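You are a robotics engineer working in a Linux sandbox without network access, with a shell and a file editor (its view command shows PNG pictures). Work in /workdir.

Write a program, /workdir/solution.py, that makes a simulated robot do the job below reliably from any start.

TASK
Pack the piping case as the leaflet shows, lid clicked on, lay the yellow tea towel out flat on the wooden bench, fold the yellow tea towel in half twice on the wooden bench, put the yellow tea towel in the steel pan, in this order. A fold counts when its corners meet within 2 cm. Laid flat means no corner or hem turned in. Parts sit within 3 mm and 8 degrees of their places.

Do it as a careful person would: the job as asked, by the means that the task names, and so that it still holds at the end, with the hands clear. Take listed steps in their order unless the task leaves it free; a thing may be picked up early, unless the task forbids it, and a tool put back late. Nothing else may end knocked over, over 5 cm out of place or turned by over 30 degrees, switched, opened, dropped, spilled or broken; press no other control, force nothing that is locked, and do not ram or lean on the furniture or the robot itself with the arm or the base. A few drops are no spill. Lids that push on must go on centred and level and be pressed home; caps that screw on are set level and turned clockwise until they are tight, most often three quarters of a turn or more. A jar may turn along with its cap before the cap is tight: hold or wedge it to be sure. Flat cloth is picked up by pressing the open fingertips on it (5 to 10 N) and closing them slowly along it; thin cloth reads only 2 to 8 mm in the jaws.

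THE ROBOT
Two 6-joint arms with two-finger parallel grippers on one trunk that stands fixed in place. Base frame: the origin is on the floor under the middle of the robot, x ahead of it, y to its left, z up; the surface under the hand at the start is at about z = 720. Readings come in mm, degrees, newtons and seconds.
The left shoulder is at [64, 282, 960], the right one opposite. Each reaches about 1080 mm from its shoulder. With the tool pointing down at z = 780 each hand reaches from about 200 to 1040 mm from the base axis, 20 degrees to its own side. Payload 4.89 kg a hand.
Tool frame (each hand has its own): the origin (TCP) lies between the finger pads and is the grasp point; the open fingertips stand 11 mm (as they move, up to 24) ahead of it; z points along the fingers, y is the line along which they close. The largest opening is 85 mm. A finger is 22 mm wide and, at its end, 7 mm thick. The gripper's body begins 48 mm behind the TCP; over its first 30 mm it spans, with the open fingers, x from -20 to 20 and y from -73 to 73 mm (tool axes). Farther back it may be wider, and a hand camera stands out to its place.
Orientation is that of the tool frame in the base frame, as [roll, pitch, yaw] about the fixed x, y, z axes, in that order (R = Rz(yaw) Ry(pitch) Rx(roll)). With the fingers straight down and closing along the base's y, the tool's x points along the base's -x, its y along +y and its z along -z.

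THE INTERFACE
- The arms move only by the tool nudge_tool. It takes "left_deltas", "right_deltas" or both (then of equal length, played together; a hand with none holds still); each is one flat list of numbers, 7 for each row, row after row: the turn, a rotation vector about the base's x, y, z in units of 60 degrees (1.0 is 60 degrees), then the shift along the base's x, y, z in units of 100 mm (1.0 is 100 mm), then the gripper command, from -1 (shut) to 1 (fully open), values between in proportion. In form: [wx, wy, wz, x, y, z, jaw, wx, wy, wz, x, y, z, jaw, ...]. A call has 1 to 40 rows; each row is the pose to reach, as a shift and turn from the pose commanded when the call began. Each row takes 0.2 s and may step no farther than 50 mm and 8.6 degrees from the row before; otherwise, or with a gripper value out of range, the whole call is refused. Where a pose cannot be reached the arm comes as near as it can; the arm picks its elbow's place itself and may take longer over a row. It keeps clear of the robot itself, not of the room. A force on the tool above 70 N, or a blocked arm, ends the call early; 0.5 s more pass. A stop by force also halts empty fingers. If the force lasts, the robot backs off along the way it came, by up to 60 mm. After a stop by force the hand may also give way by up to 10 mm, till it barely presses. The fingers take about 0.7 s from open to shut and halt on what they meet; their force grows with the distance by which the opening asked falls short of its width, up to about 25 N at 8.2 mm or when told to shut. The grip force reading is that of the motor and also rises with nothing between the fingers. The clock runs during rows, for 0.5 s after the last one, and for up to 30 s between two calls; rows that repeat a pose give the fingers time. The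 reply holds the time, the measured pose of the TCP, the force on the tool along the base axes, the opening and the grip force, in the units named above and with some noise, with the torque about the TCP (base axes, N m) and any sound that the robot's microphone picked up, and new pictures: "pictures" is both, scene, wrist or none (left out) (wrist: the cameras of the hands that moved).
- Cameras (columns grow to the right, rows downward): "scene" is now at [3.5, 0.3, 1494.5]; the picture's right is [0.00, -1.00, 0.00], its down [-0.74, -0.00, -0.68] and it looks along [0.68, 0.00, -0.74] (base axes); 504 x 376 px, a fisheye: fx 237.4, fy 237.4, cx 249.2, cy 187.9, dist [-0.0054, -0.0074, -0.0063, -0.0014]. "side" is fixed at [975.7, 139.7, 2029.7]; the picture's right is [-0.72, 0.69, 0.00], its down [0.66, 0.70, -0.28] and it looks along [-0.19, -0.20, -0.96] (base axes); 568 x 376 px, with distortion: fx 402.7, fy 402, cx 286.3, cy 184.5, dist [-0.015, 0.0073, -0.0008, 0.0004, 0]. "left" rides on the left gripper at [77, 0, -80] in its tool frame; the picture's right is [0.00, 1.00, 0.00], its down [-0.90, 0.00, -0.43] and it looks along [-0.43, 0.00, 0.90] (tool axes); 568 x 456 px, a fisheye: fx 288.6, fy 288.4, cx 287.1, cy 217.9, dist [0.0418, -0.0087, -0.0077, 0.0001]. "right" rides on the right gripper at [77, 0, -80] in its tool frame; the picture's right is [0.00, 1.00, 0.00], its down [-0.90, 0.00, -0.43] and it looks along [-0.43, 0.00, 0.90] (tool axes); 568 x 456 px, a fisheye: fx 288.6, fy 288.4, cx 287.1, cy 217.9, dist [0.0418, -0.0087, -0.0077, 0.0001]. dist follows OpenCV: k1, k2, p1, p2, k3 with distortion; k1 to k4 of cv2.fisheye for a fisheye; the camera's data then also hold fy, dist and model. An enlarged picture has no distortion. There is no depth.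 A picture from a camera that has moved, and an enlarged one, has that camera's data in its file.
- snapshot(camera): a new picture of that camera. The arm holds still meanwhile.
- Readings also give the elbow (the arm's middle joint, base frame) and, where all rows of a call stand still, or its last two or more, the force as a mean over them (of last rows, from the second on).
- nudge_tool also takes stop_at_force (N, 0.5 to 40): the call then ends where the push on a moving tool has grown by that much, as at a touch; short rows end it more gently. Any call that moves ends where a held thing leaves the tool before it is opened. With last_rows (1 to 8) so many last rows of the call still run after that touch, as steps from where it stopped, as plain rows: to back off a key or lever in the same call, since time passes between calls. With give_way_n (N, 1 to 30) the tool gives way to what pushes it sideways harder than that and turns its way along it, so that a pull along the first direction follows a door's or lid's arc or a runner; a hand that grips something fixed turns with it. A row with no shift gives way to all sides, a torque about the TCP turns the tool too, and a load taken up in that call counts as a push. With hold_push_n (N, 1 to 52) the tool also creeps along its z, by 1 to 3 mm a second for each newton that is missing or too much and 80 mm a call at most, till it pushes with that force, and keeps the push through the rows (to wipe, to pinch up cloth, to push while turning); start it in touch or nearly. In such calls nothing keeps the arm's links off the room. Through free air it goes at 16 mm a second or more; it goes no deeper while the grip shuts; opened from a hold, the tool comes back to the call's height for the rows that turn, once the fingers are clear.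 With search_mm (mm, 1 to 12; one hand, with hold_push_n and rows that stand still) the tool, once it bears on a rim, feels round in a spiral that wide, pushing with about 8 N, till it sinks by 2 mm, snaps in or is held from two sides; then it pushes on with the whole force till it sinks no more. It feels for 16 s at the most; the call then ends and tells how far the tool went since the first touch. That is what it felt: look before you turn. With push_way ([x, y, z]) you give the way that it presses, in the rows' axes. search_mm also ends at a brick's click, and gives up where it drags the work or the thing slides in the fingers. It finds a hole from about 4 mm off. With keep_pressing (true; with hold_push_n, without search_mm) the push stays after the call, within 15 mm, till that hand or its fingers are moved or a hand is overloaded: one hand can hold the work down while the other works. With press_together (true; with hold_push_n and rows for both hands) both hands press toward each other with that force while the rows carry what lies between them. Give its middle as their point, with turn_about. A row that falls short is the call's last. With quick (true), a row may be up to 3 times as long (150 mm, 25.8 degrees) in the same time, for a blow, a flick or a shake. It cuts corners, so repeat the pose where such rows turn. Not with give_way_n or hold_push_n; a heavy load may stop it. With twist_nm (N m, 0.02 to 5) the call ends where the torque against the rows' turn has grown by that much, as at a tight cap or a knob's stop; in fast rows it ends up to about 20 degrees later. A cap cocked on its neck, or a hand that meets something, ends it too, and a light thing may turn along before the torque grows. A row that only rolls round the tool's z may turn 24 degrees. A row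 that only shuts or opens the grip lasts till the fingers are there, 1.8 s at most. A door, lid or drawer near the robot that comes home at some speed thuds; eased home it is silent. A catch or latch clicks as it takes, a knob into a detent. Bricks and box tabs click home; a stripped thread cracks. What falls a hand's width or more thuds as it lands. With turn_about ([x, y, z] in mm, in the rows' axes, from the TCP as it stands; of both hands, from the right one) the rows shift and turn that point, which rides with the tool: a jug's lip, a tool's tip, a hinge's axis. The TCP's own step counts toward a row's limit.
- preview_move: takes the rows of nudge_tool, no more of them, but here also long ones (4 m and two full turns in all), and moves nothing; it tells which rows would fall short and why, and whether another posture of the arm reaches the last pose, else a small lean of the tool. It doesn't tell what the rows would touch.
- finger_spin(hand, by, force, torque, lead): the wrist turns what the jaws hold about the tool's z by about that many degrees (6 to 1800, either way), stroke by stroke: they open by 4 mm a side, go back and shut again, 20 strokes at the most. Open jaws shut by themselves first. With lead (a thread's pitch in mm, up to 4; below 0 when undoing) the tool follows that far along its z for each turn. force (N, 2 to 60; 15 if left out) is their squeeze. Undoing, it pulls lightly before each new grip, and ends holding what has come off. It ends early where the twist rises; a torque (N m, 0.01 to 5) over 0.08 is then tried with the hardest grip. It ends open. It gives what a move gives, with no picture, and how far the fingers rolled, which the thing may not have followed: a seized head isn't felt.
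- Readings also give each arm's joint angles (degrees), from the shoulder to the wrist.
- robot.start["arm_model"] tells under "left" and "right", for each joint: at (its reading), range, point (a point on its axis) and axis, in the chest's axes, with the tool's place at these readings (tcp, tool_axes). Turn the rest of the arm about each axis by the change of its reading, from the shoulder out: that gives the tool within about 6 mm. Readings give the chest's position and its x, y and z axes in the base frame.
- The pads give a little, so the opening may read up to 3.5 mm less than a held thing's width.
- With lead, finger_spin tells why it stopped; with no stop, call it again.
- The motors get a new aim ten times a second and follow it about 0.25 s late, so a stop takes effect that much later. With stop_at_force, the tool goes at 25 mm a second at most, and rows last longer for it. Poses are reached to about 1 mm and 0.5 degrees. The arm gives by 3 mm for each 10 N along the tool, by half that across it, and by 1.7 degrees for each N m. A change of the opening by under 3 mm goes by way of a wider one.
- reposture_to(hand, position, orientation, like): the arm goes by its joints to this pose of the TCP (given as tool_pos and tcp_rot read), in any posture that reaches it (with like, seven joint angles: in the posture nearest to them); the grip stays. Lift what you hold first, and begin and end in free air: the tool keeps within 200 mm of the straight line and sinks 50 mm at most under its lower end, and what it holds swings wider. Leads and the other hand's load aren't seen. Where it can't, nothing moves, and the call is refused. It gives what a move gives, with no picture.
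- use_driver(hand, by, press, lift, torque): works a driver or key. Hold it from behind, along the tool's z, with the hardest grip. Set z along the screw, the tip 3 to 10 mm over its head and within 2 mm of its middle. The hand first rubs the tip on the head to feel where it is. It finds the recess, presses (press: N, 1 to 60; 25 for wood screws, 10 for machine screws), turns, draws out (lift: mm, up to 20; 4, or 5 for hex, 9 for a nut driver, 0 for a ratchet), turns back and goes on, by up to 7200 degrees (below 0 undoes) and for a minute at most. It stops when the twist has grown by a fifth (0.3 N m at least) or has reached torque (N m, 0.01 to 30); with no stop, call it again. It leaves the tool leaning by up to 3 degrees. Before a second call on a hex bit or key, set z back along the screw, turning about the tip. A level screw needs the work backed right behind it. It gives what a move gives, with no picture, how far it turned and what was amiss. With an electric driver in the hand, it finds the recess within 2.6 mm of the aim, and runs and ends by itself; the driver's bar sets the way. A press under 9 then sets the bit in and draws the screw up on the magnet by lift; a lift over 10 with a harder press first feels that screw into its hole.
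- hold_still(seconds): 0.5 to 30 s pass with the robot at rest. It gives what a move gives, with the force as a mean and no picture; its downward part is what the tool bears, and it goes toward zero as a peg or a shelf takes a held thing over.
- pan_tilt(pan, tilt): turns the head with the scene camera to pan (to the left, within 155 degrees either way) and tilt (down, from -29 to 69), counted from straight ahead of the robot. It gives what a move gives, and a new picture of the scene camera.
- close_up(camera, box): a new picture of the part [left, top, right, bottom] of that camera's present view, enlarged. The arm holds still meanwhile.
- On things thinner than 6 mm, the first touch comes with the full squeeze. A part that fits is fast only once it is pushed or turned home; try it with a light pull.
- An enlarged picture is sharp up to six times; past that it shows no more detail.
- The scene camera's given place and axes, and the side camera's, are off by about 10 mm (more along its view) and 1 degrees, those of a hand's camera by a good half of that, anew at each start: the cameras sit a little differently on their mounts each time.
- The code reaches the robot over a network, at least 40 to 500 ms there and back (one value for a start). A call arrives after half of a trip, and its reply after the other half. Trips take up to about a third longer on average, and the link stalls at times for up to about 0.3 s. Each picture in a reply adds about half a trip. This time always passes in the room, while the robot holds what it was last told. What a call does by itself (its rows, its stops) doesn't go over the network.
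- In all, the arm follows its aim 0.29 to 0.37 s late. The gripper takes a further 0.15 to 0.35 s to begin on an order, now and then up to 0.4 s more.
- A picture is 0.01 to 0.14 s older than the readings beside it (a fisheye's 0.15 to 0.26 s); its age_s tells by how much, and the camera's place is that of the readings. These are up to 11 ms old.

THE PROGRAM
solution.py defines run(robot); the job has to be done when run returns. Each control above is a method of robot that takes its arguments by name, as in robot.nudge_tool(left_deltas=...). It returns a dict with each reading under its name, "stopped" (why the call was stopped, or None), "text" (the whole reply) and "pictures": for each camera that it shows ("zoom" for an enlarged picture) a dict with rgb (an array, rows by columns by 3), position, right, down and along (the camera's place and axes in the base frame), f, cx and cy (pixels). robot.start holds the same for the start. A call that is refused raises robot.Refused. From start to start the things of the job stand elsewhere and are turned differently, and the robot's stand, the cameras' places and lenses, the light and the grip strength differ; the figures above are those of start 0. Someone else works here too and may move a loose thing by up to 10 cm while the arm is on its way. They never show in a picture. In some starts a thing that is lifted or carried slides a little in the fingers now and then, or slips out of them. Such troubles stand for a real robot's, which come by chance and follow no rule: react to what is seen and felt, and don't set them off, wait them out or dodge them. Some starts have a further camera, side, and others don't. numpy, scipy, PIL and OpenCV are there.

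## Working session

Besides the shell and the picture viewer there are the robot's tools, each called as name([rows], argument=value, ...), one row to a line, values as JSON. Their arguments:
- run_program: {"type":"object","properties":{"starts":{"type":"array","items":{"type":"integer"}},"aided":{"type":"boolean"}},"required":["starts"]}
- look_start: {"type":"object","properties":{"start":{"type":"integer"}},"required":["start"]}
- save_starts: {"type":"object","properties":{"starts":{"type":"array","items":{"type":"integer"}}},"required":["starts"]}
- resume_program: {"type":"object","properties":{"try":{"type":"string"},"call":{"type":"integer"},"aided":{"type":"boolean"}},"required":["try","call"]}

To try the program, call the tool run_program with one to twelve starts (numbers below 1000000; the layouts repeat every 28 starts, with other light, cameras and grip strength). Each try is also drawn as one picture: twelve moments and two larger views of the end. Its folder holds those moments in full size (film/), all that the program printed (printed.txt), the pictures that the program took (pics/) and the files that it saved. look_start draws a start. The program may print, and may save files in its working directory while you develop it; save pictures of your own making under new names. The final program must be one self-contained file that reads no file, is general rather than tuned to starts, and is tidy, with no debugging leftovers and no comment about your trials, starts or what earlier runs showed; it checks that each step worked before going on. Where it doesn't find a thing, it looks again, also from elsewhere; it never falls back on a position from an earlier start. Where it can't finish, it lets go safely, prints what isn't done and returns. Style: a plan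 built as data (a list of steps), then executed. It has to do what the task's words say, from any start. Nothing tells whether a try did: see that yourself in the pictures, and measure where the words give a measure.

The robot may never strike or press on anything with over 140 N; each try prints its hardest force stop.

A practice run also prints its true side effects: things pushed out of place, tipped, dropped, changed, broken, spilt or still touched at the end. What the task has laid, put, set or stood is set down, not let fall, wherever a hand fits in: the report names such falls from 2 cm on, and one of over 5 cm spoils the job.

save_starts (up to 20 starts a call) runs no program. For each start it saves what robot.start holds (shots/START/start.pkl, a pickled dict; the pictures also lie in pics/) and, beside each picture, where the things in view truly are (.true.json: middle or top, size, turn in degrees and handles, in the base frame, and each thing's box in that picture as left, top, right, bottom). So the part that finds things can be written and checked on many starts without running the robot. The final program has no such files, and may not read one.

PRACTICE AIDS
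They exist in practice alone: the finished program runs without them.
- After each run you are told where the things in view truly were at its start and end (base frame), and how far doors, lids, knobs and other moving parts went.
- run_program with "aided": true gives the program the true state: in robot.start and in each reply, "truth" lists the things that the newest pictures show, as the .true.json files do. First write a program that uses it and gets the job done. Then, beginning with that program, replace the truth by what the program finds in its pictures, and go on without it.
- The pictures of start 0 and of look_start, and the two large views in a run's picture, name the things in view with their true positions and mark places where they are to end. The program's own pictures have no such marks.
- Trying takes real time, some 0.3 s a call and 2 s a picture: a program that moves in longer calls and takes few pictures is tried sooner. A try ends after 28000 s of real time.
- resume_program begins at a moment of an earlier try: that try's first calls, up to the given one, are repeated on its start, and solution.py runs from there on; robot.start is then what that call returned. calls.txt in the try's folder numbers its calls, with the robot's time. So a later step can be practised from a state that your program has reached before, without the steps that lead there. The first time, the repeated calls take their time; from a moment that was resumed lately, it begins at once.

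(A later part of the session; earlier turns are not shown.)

run_program(starts=[234,235,236,237,238,239,240,241,242,243,244,245], aided=false)

```text
start 234: the program ran to its end; ended at 2416 s after 960 calls; force stops 0; side effects: none; picture: runs/033_start234/film.png
truly, at the start (base frame, mm): piping case middle [624.0, 242.0, 736.0], turned -91.0 degrees; red piping tip middle [668.0, 420.0, 741.0], turned -2.0 degrees; orange piping tip middle [772.0, 263.0, 749.0], turned 25.0 degrees; yellow piping tip middle [876.0, 24.0, 741.0], turned 110.0 degrees; green piping tip middle [741.0, 139.0, 749.0], turned 43.0 degrees; teal piping tip middle [769.0, 414.0, 730.0], turned 7.0 degrees; blue piping tip middle [743.0, 436.0, 741.0], turned -127.0 degrees; purple piping tip middle [1009.0, 290.0, 741.0], turned -177.0 degrees; pink piping tip middle [744.0, 89.0, 741.0], turned -63.0 degrees; brown piping tip middle [943.0, 67.0, 741.0], turned 11.0 degrees; case lid middle [898.0, 245.0, 769.0], turned -90.0 degrees; yellow tea towel middle [711.0, -113.0, 743.0], its own corners [[678.0, -67.0, 721.0], [643.0, -185.0, 723.0], [735.0, -204.0, 764.0], [796.0, 24.0, 721.0]], 29% lying open; wooden bench top [871.0, -90.0, 720.0], turned 90.0 degrees; towel pan top [810.0, -408.0, 724.0], turned -100.0 degrees; steel pan middle [810.0, -408.0, 740.0], turned -100.0 degrees; black pastry board middle [838.0, 245.0, 724.0], turned -90.0 degrees
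truly, at the end (base frame, mm): piping case middle [624.0, 242.0, 736.0], turned -92.0 degrees; red piping tip middle [602.0, 299.0, 755.0], turned 50.0 degrees; orange piping tip middle [601.0, 261.0, 755.0], turned 94.0 degrees; yellow piping tip middle [599.0, 223.0, 755.0], turned 38.0 degrees; green piping tip middle [598.0, 186.0, 755.0], turned -4.0 degrees; teal piping tip middle [649.0, 317.0, 755.0], turned -63.0 degrees; blue piping tip middle [649.0, 279.0, 755.0], turned -53.0 degrees; purple piping tip middle [647.0, 241.0, 755.0], turned 136.0 degrees; pink piping tip middle [646.0, 203.0, 755.0], turned -106.0 degrees; brown piping tip middle [646.0, 165.0, 755.0], turned -35.0 degrees; case lid middle [624.0, 242.0, 768.0], turned -91.0 degrees; yellow tea towel middle [622.0, -73.0, 726.0], its own corners [[542.0, 19.0, 723.0], [559.0, 27.0, 727.0], [574.0, 43.0, 721.0], [551.0, 31.0, 726.0]], 27% lying open; wooden bench top [871.0, -90.0, 720.0], turned 90.0 degrees; towel pan top [810.0, -408.0, 724.0], turned -100.0 degrees
Could not fold the towel in half again: the fingers have got only the upper layer.
Could not fold the towel in half again: the towel's corners do not meet.
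Could not fold the towel in half again: the fingers have got only the upper layer.
Could not fold the towel in half again: the towel's corners do not meet.
Could not lay the towel out flat: it takes too long.
Not done: lay the towel out flat; fold the towel in half; fold the towel in half again; put the towel in the pan.

start 235: the program ran to its end; ended at 3781 s after 1775 calls; force stops 0; side effects: none; picture: runs/033_start235/film.png
truly, at the start (base frame, mm): piping case middle [513.0, 188.0, 736.0], turned -97.0 degrees; red piping tip middle [672.0, -23.0, 741.0], turned -20.0 degrees; orange piping tip middle [731.0, -5.0, 741.0], turned 54.0 degrees; yellow piping tip middle [619.0, 376.0, 741.0], turned 46.0 degrees; green piping tip middle [717.0, 343.0, 741.0], turned 160.0 degrees; blue piping tip middle [690.0, 214.0, 749.0], turned -159.0 degrees; purple piping tip middle [597.0, 18.0, 741.0], turned -71.0 degrees; pink piping tip middle [535.0, 347.0, 741.0], turned 74.0 degrees; brown piping tip middle [636.0, 133.0, 749.0], turned -153.0 degrees; case lid middle [798.0, 195.0, 769.0], turned -90.0 degrees; yellow tea towel middle [736.0, -108.0, 743.0], its own corners [[729.0, -58.0, 721.0], [646.0, -151.0, 721.0], [735.0, -236.0, 721.0], [865.0, -39.0, 721.0]], 29% lying open; towel pan top [754.0, -489.0, 724.0], turned -67.0 degrees; black pastry board middle [738.0, 195.0, 724.0], turned -90.0 degrees; steel pan middle [754.0, -489.0, 740.0], turned -67.0 degrees
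truly, at the end (base frame, mm): piping case middle [516.0, 183.0, 736.0], turned -98.0 degrees; orange piping tip middle [495.0, 205.0, 755.0], turned 88.0 degrees; yellow piping tip middle [490.0, 168.0, 755.0], turned -27.0 degrees; green piping tip middle [484.0, 130.0, 755.0], turned -160.0 degrees; blue piping tip middle [545.0, 217.0, 755.0], turned -110.0 degrees; purple piping tip middle [540.0, 180.0, 755.0], turned -117.0 degrees; pink piping tip middle [534.0, 142.0, 755.0], turned -7.0 degrees; brown piping tip middle [529.0, 104.0, 755.0], turned 151.0 degrees; case lid middle [516.0, 183.0, 768.0], turned -98.0 degrees; yellow tea towel middle [620.0, -142.0, 722.0], its own corners [[743.0, 84.0, 721.0], [786.0, -297.0, 721.0], [498.0, -371.0, 721.0], [433.0, 26.0, 730.0]], 98% lying open; wooden bench top [771.0, -140.0, 720.0], turned 90.0 degrees; towel pan top [754.0, -489.0, 724.0], turned -67.0 degrees
Trying the blue tip again: the blue tip is not where it was.
Trying the teal tip again: the teal tip is not where it was.
Trying the teal tip again: the teal tip is not where it was.
Trying the teal tip again: the teal tip is not where it was.
Trying the teal tip again: the teal tip is not where it was.
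Trying the teal tip again: the teal tip is not where it was.
Trying the teal tip again: the teal tip is not where it was.
Trying the teal tip again: the teal tip is not where it was.
Trying the teal tip again: the teal tip is not where it was.
Trying the teal tip again: the teal tip is not where it was.
Trying the teal tip again: the teal tip is not where it was.
Could not put the teal tip on its peg: the teal tip is not on its peg.
Trying the teal tip again: the teal tip is not where it was.
Trying the teal tip again: the teal tip is not where it was.
Trying the teal tip again: the teal tip is not where it was.
Trying the teal tip again: the teal tip is not where it was.
Trying the teal tip again: the teal tip is not where it was.
Trying the teal tip again: the teal tip is not where it was.
Trying the teal tip again: the teal tip is not where it was.
Trying the teal tip again: the teal tip is not where it was.
Trying the teal tip again: the teal tip is not where it was.
Could not fold the towel in half again: the fingers have got only the upper layer.
Could not lay the towel out flat: it takes too long.
Not done: lay the towel out flat; fold the towel in half; fold the towel in half again; put the towel in the pan.

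start 236: the program ran to its end; ended at 2647 s after 1102 calls; force stops 0; side effects: none; picture: runs/033_start236/film.png
truly, at the start (base frame, mm): piping case middle [611.0, 387.0, 736.0], turned 106.0 degrees; red piping tip middle [822.0, 281.0, 749.0], turned 108.0 degrees; orange piping tip middle [609.0, 186.0, 741.0], turned 92.0 degrees; yellow piping tip middle [741.0, 386.0, 749.0], turned 52.0 degrees; green piping tip middle [795.0, 401.0, 749.0], turned 158.0 degrees; teal piping tip middle [747.0, 469.0, 741.0], turned 102.0 degrees; blue piping tip middle [888.0, 453.0, 741.0], turned -54.0 degrees; purple piping tip middle [741.0, 74.0, 741.0], turned 168.0 degrees; pink piping tip middle [781.0, 123.0, 730.0], turned 2.0 degrees; brown piping tip middle [697.0, 84.0, 741.0], turned 7.0 degrees; case lid middle [918.0, 284.0, 769.0], turned -88.0 degrees; yellow tea towel middle [820.0, -58.0, 740.0], its own corners [[816.0, -11.0, 721.0], [759.0, -120.0, 721.0], [758.0, -94.0, 737.0], [948.0, 21.0, 721.0]], 26% lying open; wooden bench top [871.0, -40.0, 720.0], turned 90.0 degrees; towel pan top [747.0, -322.0, 724.0], turned -72.0 degrees; steel pan middle [747.0, -322.0, 740.0], turned -72.0 degrees; black pastry board middle [838.0, 295.0, 724.0], turned -90.0 degrees
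truly, at the end (base frame, mm): piping case middle [614.0, 383.0, 736.0], turned 106.0 degrees; red piping tip middle [653.0, 335.0, 755.0], turned 54.0 degrees; orange piping tip middle [642.0, 371.0, 755.0], turned 52.0 degrees; yellow piping tip middle [632.0, 408.0, 755.0], turned 7.0 degrees; green piping tip middle [621.0, 444.0, 755.0], turned 113.0 degrees; teal piping tip middle [612.0, 303.0, 755.0], turned 30.0 degrees; blue piping tip middle [602.0, 339.0, 755.0], turned -115.0 degrees; purple piping tip middle [591.0, 376.0, 755.0], turned 127.0 degrees; pink piping tip middle [580.0, 413.0, 755.0], turned 157.0 degrees; brown piping tip middle [570.0, 449.0, 755.0], turned -13.0 degrees; case lid middle [614.0, 383.0, 768.0], turned -74.0 degrees; yellow tea towel middle [770.0, 16.0, 722.0], its own corners [[568.0, -139.0, 724.0], [961.0, -142.0, 726.0], [969.0, 169.0, 721.0], [571.0, 174.0, 721.0]], 96% lying open; wooden bench top [871.0, -40.0, 720.0], turned 90.0 degrees; towel pan top [747.0, -322.0, 724.0], turned -72.0 degrees
Trying the pink tip again: there is no way to the pink peg.
Trying the pink tip again: the tip taken for the pink one is red.
Trying the pink tip again: the tip taken for the pink one is red.
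Could not fold the towel in half again: the fingers have got only the upper layer.
Could not put the towel in the pan: the towel's corners do not meet.
Taking the towel up again: the hands do not find the ends of a hem.
Could not lay the towel out flat: it takes too long.
Not done: lay the towel out flat; fold the towel in half; fold the towel in half again; put the towel in the pan.

start 237: the program ran to its end; ended at 938 s after 394 calls; force stops 0; side effects: none; picture: runs/033_start237/film.png
truly, at the start (base frame, mm): piping case middle [552.0, 223.0, 736.0], turned -90.0 degrees; red piping tip middle [757.0, 361.0, 741.0], turned 2.0 degrees; orange piping tip middle [826.0, 347.0, 741.0], turned -91.0 degrees; yellow piping tip middle [762.0, 127.0, 749.0], turned -27.0 degrees; green piping tip middle [697.0, -25.0, 741.0], turned 30.0 degrees; teal piping tip middle [679.0, 133.0, 749.0], turned 14.0 degrees; blue piping tip middle [736.0, 350.0, 730.0], turned 66.0 degrees; purple piping tip middle [693.0, 369.0, 741.0], turned 104.0 degrees; pink piping tip middle [827.0, 39.0, 741.0], turned 30.0 degrees; brown piping tip middle [694.0, 210.0, 749.0], turned -112.0 degrees; case lid middle [848.0, 195.0, 769.0], turned -90.0 degrees; yellow tea towel middle [781.0, -98.0, 744.0], its own corners [[773.0, -57.0, 722.0], [696.0, -143.0, 722.0], [718.0, -148.0, 773.0], [906.0, -3.0, 721.0]], 25% lying open; wooden bench top [820.0, -140.0, 720.0], turned 90.0 degrees; towel pan top [787.0, -484.0, 724.0], turned -76.0 degrees; black pastry board middle [788.0, 195.0, 724.0], turned -90.0 degrees; steel pan middle [787.0, -484.0, 740.0], turned -76.0 degrees
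truly, at the end (base frame, mm): piping case middle [554.0, 224.0, 736.0], turned -90.0 degrees; red piping tip middle [530.0, 280.0, 755.0], turned -89.0 degrees; orange piping tip middle [530.0, 242.0, 755.0], turned -55.0 degrees; yellow piping tip middle [531.0, 205.0, 755.0], turned -97.0 degrees; green piping tip middle [530.0, 167.0, 755.0], turned -15.0 degrees; teal piping tip middle [577.0, 299.0, 755.0], turned -43.0 degrees; blue piping tip middle [577.0, 262.0, 755.0], turned -100.0 degrees; purple piping tip middle [577.0, 224.0, 755.0], turned 45.0 degrees; pink piping tip middle [578.0, 186.0, 755.0], turned -8.0 degrees; brown piping tip middle [578.0, 148.0, 755.0], turned -158.0 degrees; case lid middle [554.0, 223.0, 769.0], turned -90.0 degrees; yellow tea towel middle [799.0, -490.0, 729.0], its own corners [[863.0, -393.0, 730.0], [867.0, -397.0, 734.0], [875.0, -401.0, 730.0], [871.0, -397.0, 733.0]], 27% lying open; wooden bench top [820.0, -140.0, 720.0], turned 90.0 degrees; towel pan top [787.0, -484.0, 724.0], turned -76.0 degrees
The job is done.

start 238: the program ran to its end; ended at 2553 s after 1017 calls; force stops 0; side effects: none; picture: runs/033_start238/film.png
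truly, at the start (base frame, mm): piping case middle [590.0, 357.0, 736.0], turned -88.0 degrees; red piping tip middle [804.0, 390.0, 749.0], turned 30.0 degrees; orange piping tip middle [690.0, 250.0, 741.0], turned 124.0 degrees; yellow piping tip middle [818.0, 462.0, 741.0], turned -116.0 degrees; green piping tip middle [765.0, 93.0, 741.0], turned 6.0 degrees; teal piping tip middle [622.0, 219.0, 741.0], turned -168.0 degrees; blue piping tip middle [719.0, 354.0, 749.0], turned -62.0 degrees; purple piping tip middle [908.0, 82.0, 741.0], turned -144.0 degrees; pink piping tip middle [878.0, 496.0, 741.0], turned -158.0 degrees; brown piping tip middle [668.0, 94.0, 741.0], turned 110.0 degrees; case lid middle [898.0, 295.0, 769.0], turned -90.0 degrees; yellow tea towel middle [735.0, -45.0, 741.0], its own corners [[728.0, 6.0, 721.0], [642.0, -44.0, 734.0], [650.0, -168.0, 721.0], [871.0, 19.0, 721.0]], 32% lying open; wooden bench top [871.0, -40.0, 720.0], turned 90.0 degrees; towel pan top [727.0, -358.0, 724.0], turned -58.0 degrees; steel pan middle [727.0, -358.0, 740.0], turned -58.0 degrees; black pastry board middle [838.0, 295.0, 724.0], turned -90.0 degrees
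truly, at the end (base frame, mm): piping case middle [590.0, 357.0, 736.0], turned -89.0 degrees; red piping tip middle [565.0, 413.0, 755.0], turned 104.0 degrees; orange piping tip middle [566.0, 375.0, 755.0], turned 65.0 degrees; yellow piping tip middle [566.0, 337.0, 755.0], turned -59.0 degrees; green piping tip middle [568.0, 300.0, 755.0], turned -38.0 degrees; teal piping tip middle [611.0, 433.0, 755.0], turned -80.0 degrees; blue piping tip middle [613.0, 396.0, 755.0], turned 8.0 degrees; purple piping tip middle [613.0, 357.0, 755.0], turned 163.0 degrees; pink piping tip middle [615.0, 320.0, 755.0], turned -102.0 degrees; brown piping tip middle [616.0, 282.0, 755.0], turned 67.0 degrees; case lid middle [590.0, 357.0, 768.0], turned -89.0 degrees; yellow tea towel middle [721.0, 80.0, 726.0], its own corners [[621.0, 21.0, 721.0], [952.0, 139.0, 734.0], [809.0, -128.0, 724.0], [498.0, 132.0, 705.0]], 65% lying open; wooden bench top [871.0, -40.0, 720.0], turned 90.0 degrees; towel pan top [727.0, -358.0, 724.0], turned -58.0 degrees
Trying the orange tip again: the orange tip is not where it was.
Could not put the towel in the pan: the fingers do not get hold of the towel.
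Taking the towel up again: the towel's trailing end is not in sight.
Taking the towel up again: the towel's trailing end is not in sight.
Could not fold the towel in half again: the fingers have got only the upper layer.
Could not fold the towel in half again: the towel's corners do not meet.
Could not lay the towel out flat: it takes too long.
Not done: lay the towel out flat; fold the towel in half; fold the towel in half again; put the towel in the pan.

start 239: the program ran to its end; ended at 2790 s after 1017 calls; force stops 0; side effects: none; picture: runs/033_start239/film.png
truly, at the start (base frame, mm): piping case middle [588.0, 345.0, 736.0], turned -90.0 degrees; red piping tip middle [644.0, 565.0, 741.0], turned -88.0 degrees; orange piping tip middle [575.0, 172.0, 741.0], turned -176.0 degrees; yellow piping tip middle [650.0, 150.0, 741.0], turned -87.0 degrees; teal piping tip middle [696.0, 477.0, 741.0], turned 50.0 degrees; blue piping tip middle [577.0, 495.0, 741.0], turned -84.0 degrees; purple piping tip middle [692.0, 400.0, 749.0], turned -59.0 degrees; pink piping tip middle [884.0, 287.0, 749.0], turned -117.0 degrees; brown piping tip middle [742.0, 528.0, 741.0], turned 69.0 degrees; case lid middle [849.0, 425.0, 769.0], turned 104.0 degrees; yellow tea towel middle [745.0, 63.0, 744.0], its own corners [[720.0, 100.0, 722.0], [669.0, 11.0, 742.0], [715.0, -3.0, 746.0], [849.0, 156.0, 721.0]], 26% lying open; wooden bench top [821.0, 10.0, 720.0], turned 90.0 degrees; towel pan top [751.0, -329.0, 724.0], turned -94.0 degrees; black pastry board middle [788.0, 345.0, 724.0], turned -90.0 degrees; steel pan middle [751.0, -329.0, 740.0], turned -94.0 degrees
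truly, at the end (base frame, mm): piping case middle [590.0, 344.0, 736.0], turned -90.0 degrees; red piping tip middle [565.0, 401.0, 755.0], turned -62.0 degrees; orange piping tip middle [566.0, 363.0, 755.0], turned 130.0 degrees; yellow piping tip middle [566.0, 325.0, 755.0], turned -141.0 degrees; green piping tip middle [566.0, 286.0, 755.0], turned 18.0 degrees; teal piping tip middle [614.0, 420.0, 755.0], turned 33.0 degrees; blue piping tip middle [614.0, 382.0, 755.0], turned -29.0 degrees; purple piping tip middle [614.0, 343.0, 755.0], turned -119.0 degrees; pink piping tip middle [614.0, 306.0, 755.0], turned -141.0 degrees; brown piping tip middle [615.0, 268.0, 755.0], turned 11.0 degrees; case lid middle [590.0, 344.0, 768.0], turned 90.0 degrees; yellow tea towel middle [705.0, -16.0, 722.0], its own corners [[906.0, -183.0, 723.0], [492.0, -160.0, 727.0], [509.0, 155.0, 726.0], [895.0, 130.0, 721.0]], 99% lying open; wooden bench top [821.0, 10.0, 720.0], turned 90.0 degrees; towel pan top [751.0, -329.0, 724.0], turned -94.0 degrees
Taking the towel up again: there is no way to lay the towel down.
Could not fold the towel in half again: the fingers have got only the upper layer.
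Could not fold the towel in half again: the fingers have got only the upper layer.
Could not fold the towel in half: the towel's corners do not meet.
Could not lay the towel out flat: it takes too long.
Not done: lay the towel out flat; fold the towel in half; fold the towel in half again; put the towel in the pan.

start 240: the program ran to its end; ended at 1017 s after 435 calls; force stops 0; side effects: none; picture: runs/033_start240/film.png
truly, at the start (base frame, mm): piping case middle [688.0, 295.0, 736.0], turned -90.0 degrees; red piping tip middle [985.0, 371.0, 749.0], turned 95.0 degrees; orange piping tip middle [831.0, 499.0, 741.0], turned -90.0 degrees; yellow piping tip middle [779.0, 382.0, 749.0], turned -77.0 degrees; green piping tip middle [797.0, 107.0, 741.0], turned -82.0 degrees; teal piping tip middle [898.0, 478.0, 741.0], turned -60.0 degrees; blue piping tip middle [620.0, 137.0, 741.0], turned -97.0 degrees; purple piping tip middle [777.0, 443.0, 741.0], turned 5.0 degrees; pink piping tip middle [725.0, 447.0, 741.0], turned 98.0 degrees; brown piping tip middle [920.0, 371.0, 749.0], turned -1.0 degrees; case lid middle [937.0, 201.0, 769.0], turned 83.0 degrees; yellow tea towel middle [772.0, -20.0, 742.0], its own corners [[761.0, 25.0, 721.0], [691.0, -66.0, 731.0], [719.0, -117.0, 721.0], [884.0, 94.0, 721.0]], 28% lying open; wooden bench top [920.0, -40.0, 720.0], turned 90.0 degrees; towel pan top [874.0, -394.0, 724.0], turned -115.0 degrees; black pastry board middle [888.0, 295.0, 724.0], turned -90.0 degrees
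truly, at the end (base frame, mm): piping case middle [689.0, 293.0, 736.0], turned -90.0 degrees; red piping tip middle [665.0, 350.0, 755.0], turned 36.0 degrees; orange piping tip middle [664.0, 312.0, 755.0], turned -35.0 degrees; yellow piping tip middle [665.0, 274.0, 755.0], turned -135.0 degrees; green piping tip middle [665.0, 236.0, 755.0], turned -67.0 degrees; teal piping tip middle [712.0, 369.0, 755.0], turned -3.0 degrees; blue piping tip middle [713.0, 330.0, 755.0], turned -20.0 degrees; purple piping tip middle [713.0, 294.0, 755.0], turned 16.0 degrees; pink piping tip middle [712.0, 255.0, 755.0], turned 152.0 degrees; brown piping tip middle [713.0, 216.0, 755.0], turned -60.0 degrees; case lid middle [689.0, 293.0, 768.0], turned 90.0 degrees; yellow tea towel middle [864.0, -389.0, 730.0], its own corners [[932.0, -492.0, 727.0], [932.0, -489.0, 729.0], [930.0, -485.0, 725.0], [933.0, -491.0, 725.0]], 26% lying open; wooden bench top [920.0, -40.0, 720.0], turned 90.0 degrees; towel pan top [874.0, -394.0, 724.0], turned -115.0 degrees
The job is done.

start 241: the program ran to its end; ended at 2919 s after 1111 calls; force stops 0; side effects: none; picture: runs/033_start241/film.png
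truly, at the start (base frame, mm): piping case middle [488.0, 245.0, 736.0], turned -90.0 degrees; red piping tip middle [456.0, 413.0, 741.0], turned 38.0 degrees; orange piping tip middle [612.0, 118.0, 741.0], turned 6.0 degrees; yellow piping tip middle [572.0, 55.0, 741.0], turned -74.0 degrees; green piping tip middle [747.0, 24.0, 743.0], turned -29.0 degrees; teal piping tip middle [398.0, 272.0, 741.0], turned -172.0 degrees; blue piping tip middle [681.0, 411.0, 730.0], turned 178.0 degrees; purple piping tip middle [640.0, 288.0, 749.0], turned 127.0 degrees; pink piping tip middle [736.0, 417.0, 741.0], turned -120.0 degrees; brown piping tip middle [665.0, 85.0, 730.0], turned 13.0 degrees; case lid middle [748.0, 245.0, 769.0], turned -90.0 degrees; yellow tea towel middle [653.0, -103.0, 742.0], its own corners [[619.0, -69.0, 721.0], [590.0, -180.0, 735.0], [631.0, -177.0, 760.0], [741.0, 26.0, 721.0]], 27% lying open; wooden bench top [720.0, -90.0, 720.0], turned 90.0 degrees; towel pan top [558.0, -378.0, 724.0], turned -88.0 degrees; steel pan middle [558.0, -378.0, 740.0], turned -88.0 degrees; black pastry board middle [688.0, 245.0, 724.0], turned -90.0 degrees
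truly, at the end (base frame, mm): piping case middle [489.0, 242.0, 736.0], turned -91.0 degrees; red piping tip middle [466.0, 299.0, 755.0], turned 93.0 degrees; orange piping tip middle [465.0, 261.0, 755.0], turned -29.0 degrees; yellow piping tip middle [465.0, 223.0, 755.0], turned -139.0 degrees; green piping tip middle [464.0, 186.0, 755.0], turned -23.0 degrees; teal piping tip middle [514.0, 318.0, 755.0], turned -102.0 degrees; blue piping tip middle [514.0, 280.0, 755.0], turned -13.0 degrees; purple piping tip middle [513.0, 241.0, 755.0], turned 57.0 degrees; pink piping tip middle [512.0, 204.0, 755.0], turned -67.0 degrees; brown piping tip middle [512.0, 165.0, 755.0], turned -104.0 degrees; case lid middle [489.0, 242.0, 768.0], turned -90.0 degrees; yellow tea towel middle [657.0, -29.0, 736.0], its own corners [[535.0, -57.0, 721.0], [551.0, -108.0, 721.0], [610.0, -43.0, 721.0], [590.0, -22.0, 730.0]], 24% lying open; wooden bench top [720.0, -90.0, 720.0], turned 90.0 degrees; towel pan top [558.0, -377.0, 724.0], turned -88.0 degrees
Trying the yellow tip again: stopped in row 9 (left hand): the held thing left the tool; the commanded pose is now the measured one.
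Trying the yellow tip again: the yellow tip is not in the fingers.
Could not fold the towel in half again: the towel's corners do not meet.
Taking the towel up again: there is no way to lay the towel down.
Taking the towel up again: the towel's trailing end is not in sight.
Could not put the towel in the pan: the fingers do not get hold of the towel.
Taking the towel up again: the hands have no way to take the towel.
Could not lay the towel out flat: it takes too long.
Not done: lay the towel out flat; fold the towel in half; fold the towel in half again; put the towel in the pan.

start 242: the program ran to its end; ended at 3859 s after 2051 calls; force stops 0; side effects: none; picture: runs/033_start242/film.png
truly, at the start (base frame, mm): piping case middle [639.0, 244.0, 736.0], turned -93.0 degrees; red piping tip middle [785.0, 194.0, 749.0], turned 37.0 degrees; orange piping tip middle [909.0, 413.0, 730.0], turned -147.0 degrees; yellow piping tip middle [827.0, 53.0, 741.0], turned -90.0 degrees; green piping tip middle [683.0, 29.0, 741.0], turned -76.0 degrees; teal piping tip middle [543.0, 300.0, 741.0], turned 8.0 degrees; blue piping tip middle [973.0, 402.0, 741.0], turned 59.0 degrees; purple piping tip middle [738.0, 457.0, 741.0], turned -38.0 degrees; pink piping tip middle [814.0, 277.0, 749.0], turned -61.0 degrees; brown piping tip middle [814.0, 409.0, 730.0], turned 25.0 degrees; case lid middle [933.0, 188.0, 768.0], turned -92.0 degrees; yellow tea towel middle [757.0, -163.0, 742.0], its own corners [[755.0, -124.0, 721.0], [675.0, -200.0, 731.0], [696.0, -234.0, 728.0], [874.0, -68.0, 721.0]], 26% lying open; wooden bench top [871.0, -90.0, 720.0], turned 90.0 degrees; towel pan top [885.0, -371.0, 724.0], turned -70.0 degrees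; black pastry board middle [838.0, 245.0, 724.0], turned -90.0 degrees
truly, at the end (base frame, mm): piping case middle [640.0, 246.0, 736.0], turned -94.0 degrees; red piping tip middle [620.0, 304.0, 755.0], turned -21.0 degrees; orange piping tip middle [618.0, 267.0, 755.0], turned -119.0 degrees; yellow piping tip middle [615.0, 229.0, 755.0], turned -147.0 degrees; green piping tip middle [613.0, 190.0, 755.0], turned -109.0 degrees; teal piping tip middle [669.0, 321.0, 755.0], turned 65.0 degrees; blue piping tip middle [667.0, 283.0, 755.0], turned 116.0 degrees; purple piping tip middle [664.0, 245.0, 755.0], turned 14.0 degrees; pink piping tip middle [661.0, 206.0, 755.0], turned -124.0 degrees; brown piping tip middle [659.0, 168.0, 755.0], turned -103.0 degrees; case lid middle [861.0, 194.0, 781.0], turned -103.0 degrees; yellow tea towel middle [757.0, -163.0, 742.0], its own corners [[755.0, -124.0, 721.0], [675.0, -200.0, 731.0], [696.0, -234.0, 728.0], [874.0, -68.0, 721.0]], 26% lying open; wooden bench top [871.0, -90.0, 720.0], turned 90.0 degrees; towel pan top [885.0, -371.0, 724.0], turned -70.0 degrees
in: the lid is not where it was.
Trying the lid again: the lid is not where it was.
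Trying the lid again: the lid is not where it was.
Could not click the lid on: the lid is not on the case.
Trying the lid again: the lid is not where it was.
Trying the lid again: the lid is not where it was.
Trying the lid again: the lid is not where it was.
Trying the lid again: the lid is not where it was.
Trying the lid again: the lid is not where it was.
Could not click the lid on: the lid is not on the case.
Trying the lid again: the lid is not where it was.
Trying the lid again: the lid is not where it was.
Trying the lid again: the lid is not where it was.
Trying the lid again: the lid is not where it was.
Trying the lid again: the lid is not where it was.
Could not click the lid on: the lid is not on the case.
Trying the lid again: the lid is not where it was.
Trying the lid again: the lid is not where it was.
Trying the lid again: the lid is not where it was.
Trying the lid again: the lid is not where it was.
Trying the lid again: the lid is not where it was.
Could not click the lid on: the lid is not on the case.
Trying the lid again: the lid is not where it was.
Trying the lid again: the lid is not where it was.
Trying the lid again: the lid is not where it was.
Trying the lid again: the lid is not where it was.
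Trying the lid again: the lid is not where it was.
Could not click the lid on: the lid is not on the case.
Trying the lid again: the lid is not where it was.
Trying the lid again: the lid is not where it was.
Trying the lid again: the lid is not where it was.
Trying the lid again: the lid is not where it was.
Trying the lid again: the lid is not where it was.
Could not click the lid on: the lid is not on the case.
Trying the lid again: the lid is not where it was.
Trying the lid again: the lid is not where it was.
Trying the lid again: the lid is not where it was.
Trying the lid again: the lid is not where it was.
Trying the lid again: the lid is not where it was.
Could not click the lid on: the lid is not on the case.
Trying the lid again: the lid is not where it was.
Trying the lid again: the lid is not where it was.
Trying the lid again: the lid is not where it was.
Trying the lid again: the lid is not where it was.
Trying the lid again: the lid is not where it was.
Could not click the lid on: the lid is not on the case.
Not done: click the lid on; lay the towel out flat; fold the towel in half; fold the towel in half again; put the towel in the pan.

start 243: the program ran to its end; ended at 1457 s after 599 calls; force stops 0; side effects: none; picture: runs/033_start243/film.png
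truly, at the start (base frame, mm): piping case middle [588.0, 245.0, 736.0], turned -90.0 degrees; red piping tip middle [583.0, 425.0, 741.0], turned -11.0 degrees; orange piping tip middle [678.0, 255.0, 749.0], turned -138.0 degrees; yellow piping tip middle [765.0, 394.0, 741.0], turned 145.0 degrees; green piping tip middle [764.0, 243.0, 749.0], turned 26.0 degrees; teal piping tip middle [693.0, 335.0, 749.0], turned 90.0 degrees; blue piping tip middle [498.0, 211.0, 741.0], turned -161.0 degrees; purple piping tip middle [740.0, 315.0, 749.0], turned -136.0 degrees; pink piping tip middle [805.0, 444.0, 741.0], turned 141.0 degrees; brown piping tip middle [739.0, 81.0, 730.0], turned 175.0 degrees; case lid middle [848.0, 245.0, 769.0], turned -90.0 degrees; yellow tea towel middle [694.0, -105.0, 743.0], its own corners [[701.0, -60.0, 721.0], [602.0, -109.0, 738.0], [620.0, -178.0, 758.0], [836.0, -53.0, 721.0]], 26% lying open; wooden bench top [821.0, -90.0, 720.0], turned 90.0 degrees; towel pan top [681.0, -470.0, 724.0], turned -107.0 degrees; black pastry board middle [788.0, 245.0, 724.0], turned -90.0 degrees
truly, at the end (base frame, mm): piping case middle [590.0, 245.0, 736.0], turned -90.0 degrees; red piping tip middle [566.0, 303.0, 755.0], turned 53.0 degrees; orange piping tip middle [566.0, 265.0, 755.0], turned 162.0 degrees; yellow piping tip middle [565.0, 226.0, 755.0], turned 87.0 degrees; green piping tip middle [566.0, 188.0, 755.0], turned -33.0 degrees; teal piping tip middle [613.0, 321.0, 755.0], turned 30.0 degrees; blue piping tip middle [614.0, 283.0, 755.0], turned 144.0 degrees; purple piping tip middle [614.0, 245.0, 755.0], turned 154.0 degrees; pink piping tip middle [614.0, 208.0, 755.0], turned -165.0 degrees; brown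 piping tip middle [614.0, 169.0, 755.0], turned 74.0 degrees; case lid middle [590.0, 245.0, 768.0], turned -90.0 degrees; yellow tea towel middle [685.0, -458.0, 729.0], its own corners [[578.0, -505.0, 727.0], [578.0, -505.0, 725.0], [587.0, -515.0, 736.0], [572.0, -507.0, 725.0]], 26% lying open; wooden bench top [821.0, -90.0, 720.0], turned 90.0 degrees; towel pan top [681.0, -470.0, 724.0], turned -107.0 degrees
Could not fold the towel in half again: the fingers have got only the upper layer.
The job is done.

start 244: the program ran to its end; ended at 2607 s after 978 calls; force stops 0; side effects: none; picture: runs/033_start244/film.png
truly, at the start (base frame, mm): piping case middle [636.0, 426.0, 736.0], turned -91.0 degrees; red piping tip middle [1021.0, 499.0, 741.0], turned 31.0 degrees; orange piping tip middle [776.0, 705.0, 741.0], turned 170.0 degrees; yellow piping tip middle [784.0, 576.0, 749.0], turned -99.0 degrees; green piping tip middle [726.0, 280.0, 741.0], turned -35.0 degrees; teal piping tip middle [874.0, 656.0, 741.0], turned -98.0 degrees; blue piping tip middle [535.0, 409.0, 741.0], turned 93.0 degrees; purple piping tip middle [790.0, 457.0, 749.0], turned 40.0 degrees; pink piping tip middle [722.0, 549.0, 749.0], turned 85.0 degrees; brown piping tip middle [885.0, 283.0, 741.0], turned 81.0 degrees; case lid middle [882.0, 419.0, 769.0], turned 93.0 degrees; yellow tea towel middle [822.0, 116.0, 742.0], its own corners [[811.0, 160.0, 721.0], [740.0, 66.0, 731.0], [775.0, 43.0, 731.0], [937.0, 218.0, 723.0]], 25% lying open; towel pan top [804.0, -209.0, 724.0], turned -112.0 degrees
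truly, at the end (base frame, mm): piping case middle [639.0, 424.0, 736.0], turned -92.0 degrees; red piping tip middle [617.0, 482.0, 755.0], turned 18.0 degrees; orange piping tip middle [616.0, 444.0, 755.0], turned -157.0 degrees; yellow piping tip middle [615.0, 406.0, 755.0], turned -46.0 degrees; green piping tip middle [614.0, 367.0, 755.0], turned 14.0 degrees; teal piping tip middle [666.0, 499.0, 755.0], turned -43.0 degrees; blue piping tip middle [665.0, 461.0, 755.0], turned 145.0 degrees; purple piping tip middle [663.0, 423.0, 755.0], turned 93.0 degrees; pink piping tip middle [663.0, 386.0, 755.0], turned 139.0 degrees; brown piping tip middle [661.0, 347.0, 755.0], turned 93.0 degrees; case lid middle [639.0, 424.0, 768.0], turned 88.0 degrees; yellow tea towel middle [726.0, 174.0, 725.0], its own corners [[946.0, 303.0, 721.0], [620.0, 109.0, 721.0], [537.0, 102.0, 726.0], [860.0, 7.0, 721.0]], 60% lying open; wooden bench top [870.0, 160.0, 720.0], turned 90.0 degrees; towel pan top [804.0, -209.0, 724.0], turned -112.0 degrees
Trying the orange tip again: the tip has left the fingers.
Could not put the towel in the pan: the fingers do not get hold of the towel.
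Could not lay the towel out flat: it takes too long.
Not done: lay the towel out flat; fold the towel in half; fold the towel in half again; put the towel in the pan.

start 245: the program ran to its end; ended at 3572 s after 2013 calls; force stops 0; side effects: none; picture: runs/033_start245/film.png
truly, at the start (base frame, mm): piping case middle [317.0, 524.0, 736.0], turned -38.0 degrees; red piping tip middle [384.0, 873.0, 741.0], turned 14.0 degrees; orange piping tip middle [364.0, 582.0, 732.0], turned 131.0 degrees; yellow piping tip middle [298.0, 794.0, 741.0], turned -103.0 degrees; green piping tip middle [227.0, 698.0, 741.0], turned 79.0 degrees; teal piping tip middle [361.0, 733.0, 749.0], turned 166.0 degrees; blue piping tip middle [435.0, 583.0, 749.0], turned 156.0 degrees; purple piping tip middle [469.0, 460.0, 741.0], turned -85.0 degrees; pink piping tip middle [428.0, 656.0, 749.0], turned 159.0 degrees; brown piping tip middle [602.0, 594.0, 741.0], turned 84.0 degrees; case lid middle [515.0, 767.0, 769.0], turned 148.0 degrees; yellow tea towel middle [620.0, 364.0, 742.0], its own corners [[586.0, 408.0, 721.0], [579.0, 283.0, 721.0], [599.0, 290.0, 766.0], [668.0, 500.0, 721.0]], 25% lying open; wooden bench top [750.0, 481.0, 720.0], turned 135.0 degrees; towel pan top [983.0, 268.0, 724.0], turned -23.0 degrees
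truly, at the end (base frame, mm): piping case middle [324.0, 524.0, 736.0], turned -39.0 degrees; red piping tip middle [264.0, 541.0, 755.0], turned 56.0 degrees; orange piping tip middle [295.0, 517.0, 755.0], turned 69.0 degrees; yellow piping tip middle [324.0, 492.0, 755.0], turned -166.0 degrees; green piping tip middle [354.0, 469.0, 755.0], turned 5.0 degrees; teal piping tip middle [279.0, 590.0, 755.0], turned -152.0 degrees; blue piping tip middle [310.0, 566.0, 755.0], turned 107.0 degrees; purple piping tip middle [339.0, 542.0, 755.0], turned -121.0 degrees; pink piping tip middle [369.0, 518.0, 755.0], turned 92.0 degrees; brown piping tip middle [398.0, 494.0, 755.0], turned 45.0 degrees; case lid middle [515.0, 767.0, 769.0], turned 148.0 degrees; yellow tea towel middle [620.0, 364.0, 742.0], its own corners [[586.0, 408.0, 721.0], [579.0, 283.0, 721.0], [599.0, 290.0, 766.0], [668.0, 500.0, 721.0]], 25% lying open; wooden bench top [750.0, 481.0, 720.0], turned 135.0 degrees; towel pan top [983.0, 268.0, 724.0], turned -23.0 degrees; black pastry board middle [482.0, 694.0, 724.0], turned -49.0 degrees
ng the lid again: no hand can take the lid to the case.
Trying the lid again: no hand can take the lid to the case.
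Trying the lid again: no hand can take the lid to the case.
Could not click the lid on: the lid is not on the case.
Trying the lid again: no hand can take the lid to the case.
Trying the lid again: no hand can take the lid to the case.
Trying the lid again: no hand can take the lid to the case.
Trying the lid again: no hand can take the lid to the case.
Trying the lid again: no hand can take the lid to the case.
Could not click the lid on: the lid is not on the case.
Trying the lid again: no hand can take the lid to the case.
Trying the lid again: no hand can take the lid to the case.
Trying the lid again: no hand can take the lid to the case.
Trying the lid again: no hand can take the lid to the case.
Trying the lid again: no hand can take the lid to the case.
Could not click the lid on: the lid is not on the case.
Trying the lid again: no hand can take the lid to the case.
Trying the lid again: no hand can take the lid to the case.
Trying the lid again: no hand can take the lid to the case.
Trying the lid again: no hand can take the lid to the case.
Trying the lid again: no hand can take the lid to the case.
Could not click the lid on: the lid is not on the case.
Trying the lid again: no hand can take the lid to the case.
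Trying the lid again: no hand can take the lid to the case.
Trying the lid again: no hand can take the lid to the case.
Trying the lid again: no hand can take the lid to the case.
Trying the lid again: no hand can take the lid to the case.
Could not click the lid on: the lid is not on the case.
Trying the lid again: no hand can take the lid to the case.
Trying the lid again: no hand can take the lid to the case.
Trying the lid again: no hand can take the lid to the case.
Trying the lid again: no hand can take the lid to the case.
Trying the lid again: no hand can take the lid to the case.
Could not click the lid on: the lid is not on the case.
Trying the lid again: no hand can take the lid to the case.
Trying the lid again: no hand can take the lid to the case.
Trying the lid again: no hand can take the lid to the case.
Trying the lid again: no hand can take the lid to the case.
Trying the lid again: no hand can take the lid to the case.
Could not click the lid on: the lid is not on the case.
Not done: click the lid on; lay the towel out flat; fold the towel in half; fold the towel in half again; put the towel in the pan.
```

```bash
cd /workdir/runs; for n in 234 235 236 237 238 239 240 241 243 244; do echo "--$n"; awk '/^=====/{s=$0; if(s~/half again/)printf "\nF2:"; else if(s~/in the pan/)printf "\nPAN:"; else if(s~/out flat/) printf " [lay t=%s]",t} /^#/{if($2!="t0")t=$2} (s~/half again|in the pan/)&&/PINCH|GATHER|BARE|FOLD\?|FAILED/{printf " |%s",substr($0,1,70)}' 033_start$n/log.txt | sed 's/  */ /g; s/PINCH //g; s/FAILED//g'; echo; done
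```

```text
--234
 [lay t=t411]
F2: | left 0 3.5 35.9 0 12.5 | TooThin('the fingers have got only the upper layer') [lay t=t658]
F2: | left 0 4.7 35.8 0 13.7 | right 0 3.4 35.7 0 13.7 |FOLD? [166. 167. 209. 219.] [11.6 4.9 19.1 3.6] | Missed("the towel's corners do not meet") [lay t=t1135]
F2: | right 0 2.8 36.1 0 13.7 | TooThin('the fingers have got only the upper layer') [lay t=t1953]
F2: | left 0 4.1 36.0 0 14.9 | right 0 4.1 21.5 0 14.9 |FOLD? [163. 170. 208. 230.] [ 3.4 5.4 9.9 19.1] | Missed("the towel's corners do not meet") [lay t=t2411]
--235
 [lay t=t2610]
F2: | right 0 2.5 31.0 0 12.5 | TooThin('the fingers have got only the upper layer') [lay t=t3111]
--236
 [lay t=t516]
F2: | right 0 2.4 17.4 0 12.5 | TooThin('the fingers have got only the upper layer') [lay t=t819]
F2: | right 0 4.3 21.5 0 13.7 | left 0 6.7 12.7 0 13.7 |FOLD? [160. 169. 206. 214.] [ 8.2 -1.4 5.3 3.6]
PAN: | GATHER right 11.0 21.6 | BARE 0.0 6.7 |FOLD? [144. 173. 175. 214.] [ 6.5 25.5 21.2 14.8] | Missed("the towel's corners do not meet") [lay t=t1407]
--237
 [lay t=t510]
F2: | left 0 3.8 18.8 0 12.5 | right 0 3.7 30.0 0 12.5 |FOLD? [164. 164. 211. 214.] [5.6 5.3 3.8 4.2]
PAN: | GATHER right 8.0 22.9 | BARE 0.0 7.7 |FOLD? [160. 168. 210. 211.] [ 5.3 3.2 10.3 3. ]
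--238
 [lay t=t420]
F2: | right 0 7.7 34.8 0 12.5 | left 0 4.5 35.0 0 12.5 |FOLD? [165. 167. 206. 221.] [11.4 5.3 2.7 9.5]
PAN: | GATHER right 3.4 43.7 | BARE 0.05 3.4 | Missed('the fingers do not get hold of the towel') [lay t=t695]
F2: | right 0 3.4 44.1 0 12.5 | TooThin('the fingers have got only the upper layer') [lay t=t1289]
F2: | right 0 5.0 32.4 0 13.7 | left 1 2.9 33.2 1 13.7 |FOLD? [165. 167. 196. 218.] [11.9 14.1 4.8 6.4] | Missed("the towel's corners do not meet") [lay t=t2275]
--239
 [lay t=t630]
F2: | right 0 3.6 22.4 0 12.5 | TooThin('the fingers have got only the upper layer') [lay t=t1149]
F2: | left 0 2.6 22.4 0 13.7 | TooThin('the fingers have got only the upper layer') [lay t=t2095] [lay t=t2532]
--240
 [lay t=t394]
F2: | right 0 4.3 20.1 0 12.5 | left 0 6.4 12.1 0 12.5 |FOLD? [162. 163. 207. 215.] [7.6 3. 5.2 4.5]
PAN: | GATHER right 13.1 19.6 | BARE 0.0 10.3 |FOLD? [160. 161. 207. 207.] [2.9 5. 2.8 6.6]
--241
 [lay t=t697]
F2: | left 0 6.3 12.1 0 12.5 | right 0 4.1 21.7 0 12.5 |FOLD? [163. 167. 209. 228.] [ 7.5 2.1 6.6 20.2] | Missed("the towel's corners do not meet") [lay t=t1078]
F2: | left 0 8.5 18.1 0 12.5 | right 0 3.9 21.6 0 12.5 |FOLD? [163. 166. 207. 219.] [ 7.4 -1.1 5. 12.4]
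PAN: | GATHER right 7.2 21.4 | BARE 0.524 6.8 | Missed('the fingers do not get hold of the towel') [lay t=t2828]
--243
 [lay t=t411]
F2: | left 0 3.6 31.1 0 12.5 | TooThin('the fingers have got only the upper layer') [lay t=t736]
F2: | left 0 4.0 40.9 0 13.7 | right 0 3.7 40.9 0 13.7 |FOLD? [159. 166. 212. 212.] [6.6 5.4 3. 3.9]
PAN: | GATHER right 8.2 37.5 | BARE 0.0 7.4 |FOLD? [161. 166. 202. 208.] [6.9 6.1 6.8 4.4]
--244
 [lay t=t487]
F2: | left 0 4.3 38.7 0 12.5 | right 0 4.2 38.7 0 12.5 |FOLD? [163. 166. 210. 215.] [4.5 5.4 6. 6.2]
PAN: | GATHER right 8.3 35.1 | BARE 0.071 8.0 | Missed('the fingers do not get hold of the towel') [lay t=t1282]
```

```bash
cd /workdir/runs; echo 242; awk '/===== click/{f=1} f' 033_start242/log.txt | grep -v "snaps" | cut -c1-170 | head -60; echo 235; awk '/===== put the teal/{f=1} f' 033_start235/log.txt | grep -v "^#\|box\|casefit" | cut -c1-150 | head -24;  awk '/===== put the teal/{f=1} f' 033_start235/log.txt | grep -v "^#\|box\|casefit" | cut -c1-150 | grep -B8 -m1 "===== put the green"; grep -c CORNERS 033_start235/log.txt
```

```text
242
===== click the lid on
#250 t453 r667 nudge  l9 [696.4, 231.8, 839.9] F[-0.8, 0.4, 0.8] w85.3 g0.1 
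  casefit [-1.3 -1.6 -0.1] 0.99 0.56
#252 t457 r673 nudge  l16 [915.7, 133.2, 890.2] F[-0.1, -0.5, -0.3] w85.3 g0.2 
#254 t463 r681 nudge  l22 [922.8, 212.8, 888.6] F[0.0, -0.5, -0.3] w85.3 g0.2 
#255 t466 r686 nudge  l11 [916.3, 246.1, 890.8] F[0.6, -0.2, 0.4] w85.3 g0.1 
  lidfit [-9.3 -3.6  5.3 10.8  5.2  0.1] 0.24 0.95
MISSED Displaced('the lid is not where it was')
#257 t471 r694 nudge  l19 [389.7, 591.1, 1130.3] F[-0.3, -1.4, -0.4] w85.3 g0.1 
#258 t474 r699 nudge  r13 [778.4, -474.4, 1050.3] F[-0.2, -1.1, -0.3] w85.4 g0.1 
#260 t476 r704 nudge  r6 [879.1, -474.5, 1042.8] F[0.6, -0.7, 0.1] w85.4 g0.1 
#262 t480 r712 nudge  r12 [874.9, -84.1, 1040.0] F[0.4, 0.8, 0.2] w85.4 g0.0 
#264 t483 r718 nudge  r8 [769.5, -106.9, 1050.2] F[0.3, 0.3, -0.4] w85.4 g0.1 
#266 t488 r726 nudge  r18 [389.8, -589.8, 1129.1] F[-0.2, -0.4, 0.4] w85.4 g0.0 
#267 t491 r731 nudge  l15 [769.3, 284.2, 1051.2] F[-0.9, 0.6, 0.7] w85.3 g0.1 
#269 t494 r736 nudge  l6 [869.7, 286.8, 1040.2] F[0.1, -1.0, 0.7] w85.3 g0.0 
  box (215.0, 275.0, 40.0) 0.85 white
  box (194.0, 106.0, 57.0) 0.76 pale
#271 t498 r745 nudge  l9 [699.3, 228.2, 859.9] F[0.5, -0.7, 0.5] w85.3 g0.0 
#273 t500 r750 nudge  l2 [699.4, 228.4, 859.9] F[-0.1, 0.7, 0.1] w85.3 g0.1 
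#275 t501 r753 nudge  l2 [698.0, 229.5, 839.2] F[0.5, -0.3, -0.1] w85.3 g0.0 
  casefit [-3.2  0.  -0.6] 0.99 0.53
#277 t505 r761 nudge  l12 [883.9, 137.6, 890.9] F[0.7, 1.0, -0.7] w85.3 g0.0 
#279 t510 r771 nudge  l22 [911.7, 244.2, 891.1] F[0.5, -0.6, 0.5] w85.3 g0.0 
  lidfit [23.6 -8.3 -7.4  4.1 21.3  4.3] 0.35 1.0
MISSED Displaced('the lid is not where it was')
#281 t516 r779 nudge  l19 [389.0, 588.3, 1131.4] F[0.1, 0.3, -0.3] w85.3 g0.1 
#282 t519 r784 nudge  r13 [778.5, -473.9, 1051.2] F[0.9, 0.3, 0.5] w85.4 g0.0 
#284 t521 r789 nudge  r6 [878.8, -475.4, 1041.9] F[0.1, -0.1, 0.0] w85.4 g0.1 
#286 t525 r796 nudge  r12 [876.7, -85.3, 1040.4] F[0.4, -0.4, 0.0] w85.4 g0.0 
#288 t528 r801 nudge  r8 [767.5, -105.1, 1050.1] F[-0.1, -0.3, 0.1] w85.4 g0.0 
#290 t532 r810 nudge  r18 [389.9, -590.3, 1129.2] F[-0.2, 0.4, -0.4] w85.4 g0.0 
#291 t536 r815 nudge  l15 [771.1, 285.8, 1049.4] F[-0.3, 0.1, -0.4] w85.3 g0.1 
#293 t538 r820 nudge  l6 [869.3, 286.7, 1042.4] F[0.5, 0.1, -0.5] w85.3 g0.1 
  box (215.0, 275.0, 40.0) 0.85 white
  box (194.0, 106.0, 57.0) 0.75 pale
#295 t543 r831 nudge  l9 [697.6, 228.5, 859.9] F[0.5, 0.5, 0.4] w85.3 g0.1 
#297 t545 r835 nudge  l2 [700.2, 229.3, 858.7] F[0.4, 0.8, -0.4] w85.3 g0.0 
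#299 t546 r839 nudge  l2 [700.0, 228.5, 839.6] F[-0.8, 0.5, 0.6] w85.3 g0.1 
  casefit [-3.7  1.  -0.5] 1.0 0.51
#301 t550 r845 nudge  l12 [884.1, 138.6, 888.8] F[-0.3, -0.4, -0.6] w85.3 g0.0 
#303 t555 r855 nudge  l22 [916.2, 244.3, 892.6] F[0.3, 0.0, -0.4] w85.3 g0.1 
  lidfit [22.9 -4.3 -5.3  5.5 20.3  7.1] 0.29 1.0
MISSED Displaced('the lid is not where it was')
#305 t561 r865 nudge  l20 [388.7, 589.6, 1130.2] F[0.5, -0.2, -0.6] w85.3 g0.0 
#306 t564 r871 nudge  r13 [778.2, -473.3, 1052.9] F[0.0, -0.4, 1.0] w85.4 g0.0 
#308 t566 r876 nudge  r6 [878.1, -475.3, 1041.5] F[0.4, 0.0, -0.3] w85.4 g0.1 
#310 t570 r883 nudge  r12 [875.5, -85.5, 1039.7] F[0.4, -0.1, -0.1] w85.4 g0.0 
#312 t573 r889 nudge  r8 [768.2, -105.2, 1050.2] F[0.7, -0.7, -0.7] w85.4 g0.1 
#314 t577 r898 nudge  r18 [391.9, -589.2, 1128.9] F[-0.6, 0.6, -0.3] w85.4 g0.2 
#315 t581 r904 nudge  l15 [769.8, 285.4, 1051.3] F[-0.8, 0.4, 0.0] w85.3 g0.1 
#317 t584 r909 nudge  l6 [870.6, 286.7, 1039.1] F[0.0, -0.1, 0.2] w85.3 g0.0 
  box (215.0, 275.0, 40.0) 0.86 white
  box (194.0, 106.0, 57.0) 0.76 pale
#319 t588 r918 nudge  l9 [699.7, 228.3, 859.1] F[-0.3, -1.5, 0.3] w85.3 g0.1 
#321 t590 r922 nudge  l2 [698.8, 229.3, 859.1] F[0.0, 0.5, 0.3] w85.3 g0.0 
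#323 t592 r926 nudge  l2 [697.7, 229.6, 838.5] F[0.0, 0.5, -0.2] w85.3 g0.1 
  casefit [-3.1  0.1 -0.5] 0.99 0.53
#325 t595 r934 nudge  l12 [887.4, 136.3, 892.6] F[0.7, 0.1, -1.0] w85.3 g0.1 
#327 t601 r943 nudge  l22 [917.8, 246.8, 890.6] F[-0.5, 0.0, -0.1] w85.3 g0.1 
235
===== put the teal tip on its peg
  incase teal 0.27 [-62.  32.  10.]
MISSED Missed('the teal tip is not where it was')
  incase teal 0.28 [-61.  32.  10.]
  seated teal [-1.6 -3.5  5.8] 0.31 1.0
MISSED Missed('the teal tip is not where it was')
  incase teal 0.27 [-62.  31.  10.]
  seated teal [-1.3 -3.5  5.6] 0.31 1.0
MISSED Missed('the teal tip is not where it was')
  incase teal 0.29 [-62.  32.  10.]
  seated teal [-0.2 -3.6  5.7] 0.29 1.0
MISSED Missed('the teal tip is not where it was')
  incase teal 0.39 [-61.  25.  10.]
  seated teal [-1.1 -4.3  5.8] 0.29 1.0
MISSED Missed('the teal tip is not where it was')
  incase teal 0.31 [-78.  24.  10.]
  seated teal [-1.  -4.2  5.6] 0.27 1.0
MISSED Missed('the teal tip is not where it was')
  incase teal 0.3 [-80.  15.  10.]
  seated teal [-1.4 -4.4  5.6] 0.28 1.0
MISSED Missed('the teal tip is not where it was')
  incase teal 0.29 [-62.  31.  10.]
  seated teal [-1.3 -3.8  5.7] 0.27 1.0
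MISSED Missed('the teal tip is not where it was')
  plan 28 28 6 [35, 36, 36, 36, 36]
SCHEME 35 {} [ 182. -144.] -120  20.0 0 {'r': [0, 0, 0, 0, 0, 0, 0, 0, 0, 0, 0]}
PEEK 
PLAN teal right 2 [ 0.  0. -1.] None None
  inhand ([-0.0, 0.6, -0.0, -0.0], 0.39) ([-1.2, 1.5, 1.3, -0.4], 0.66) ([-0.6, 1.6, 0.5, -1.6], 0.65)
  inhand ([0.0, -0.2, 0.0, -0.0], 0.64) ([0.5, -0.6, 0.2, -2.3], 0.6) ([5.5, -0.1, -7.3, -10.1], 0.62)
  short -0.6
  seated teal [ 3.1 -0.2  6.4] 0.68 1.0
===== put the green tip on its peg
4
```

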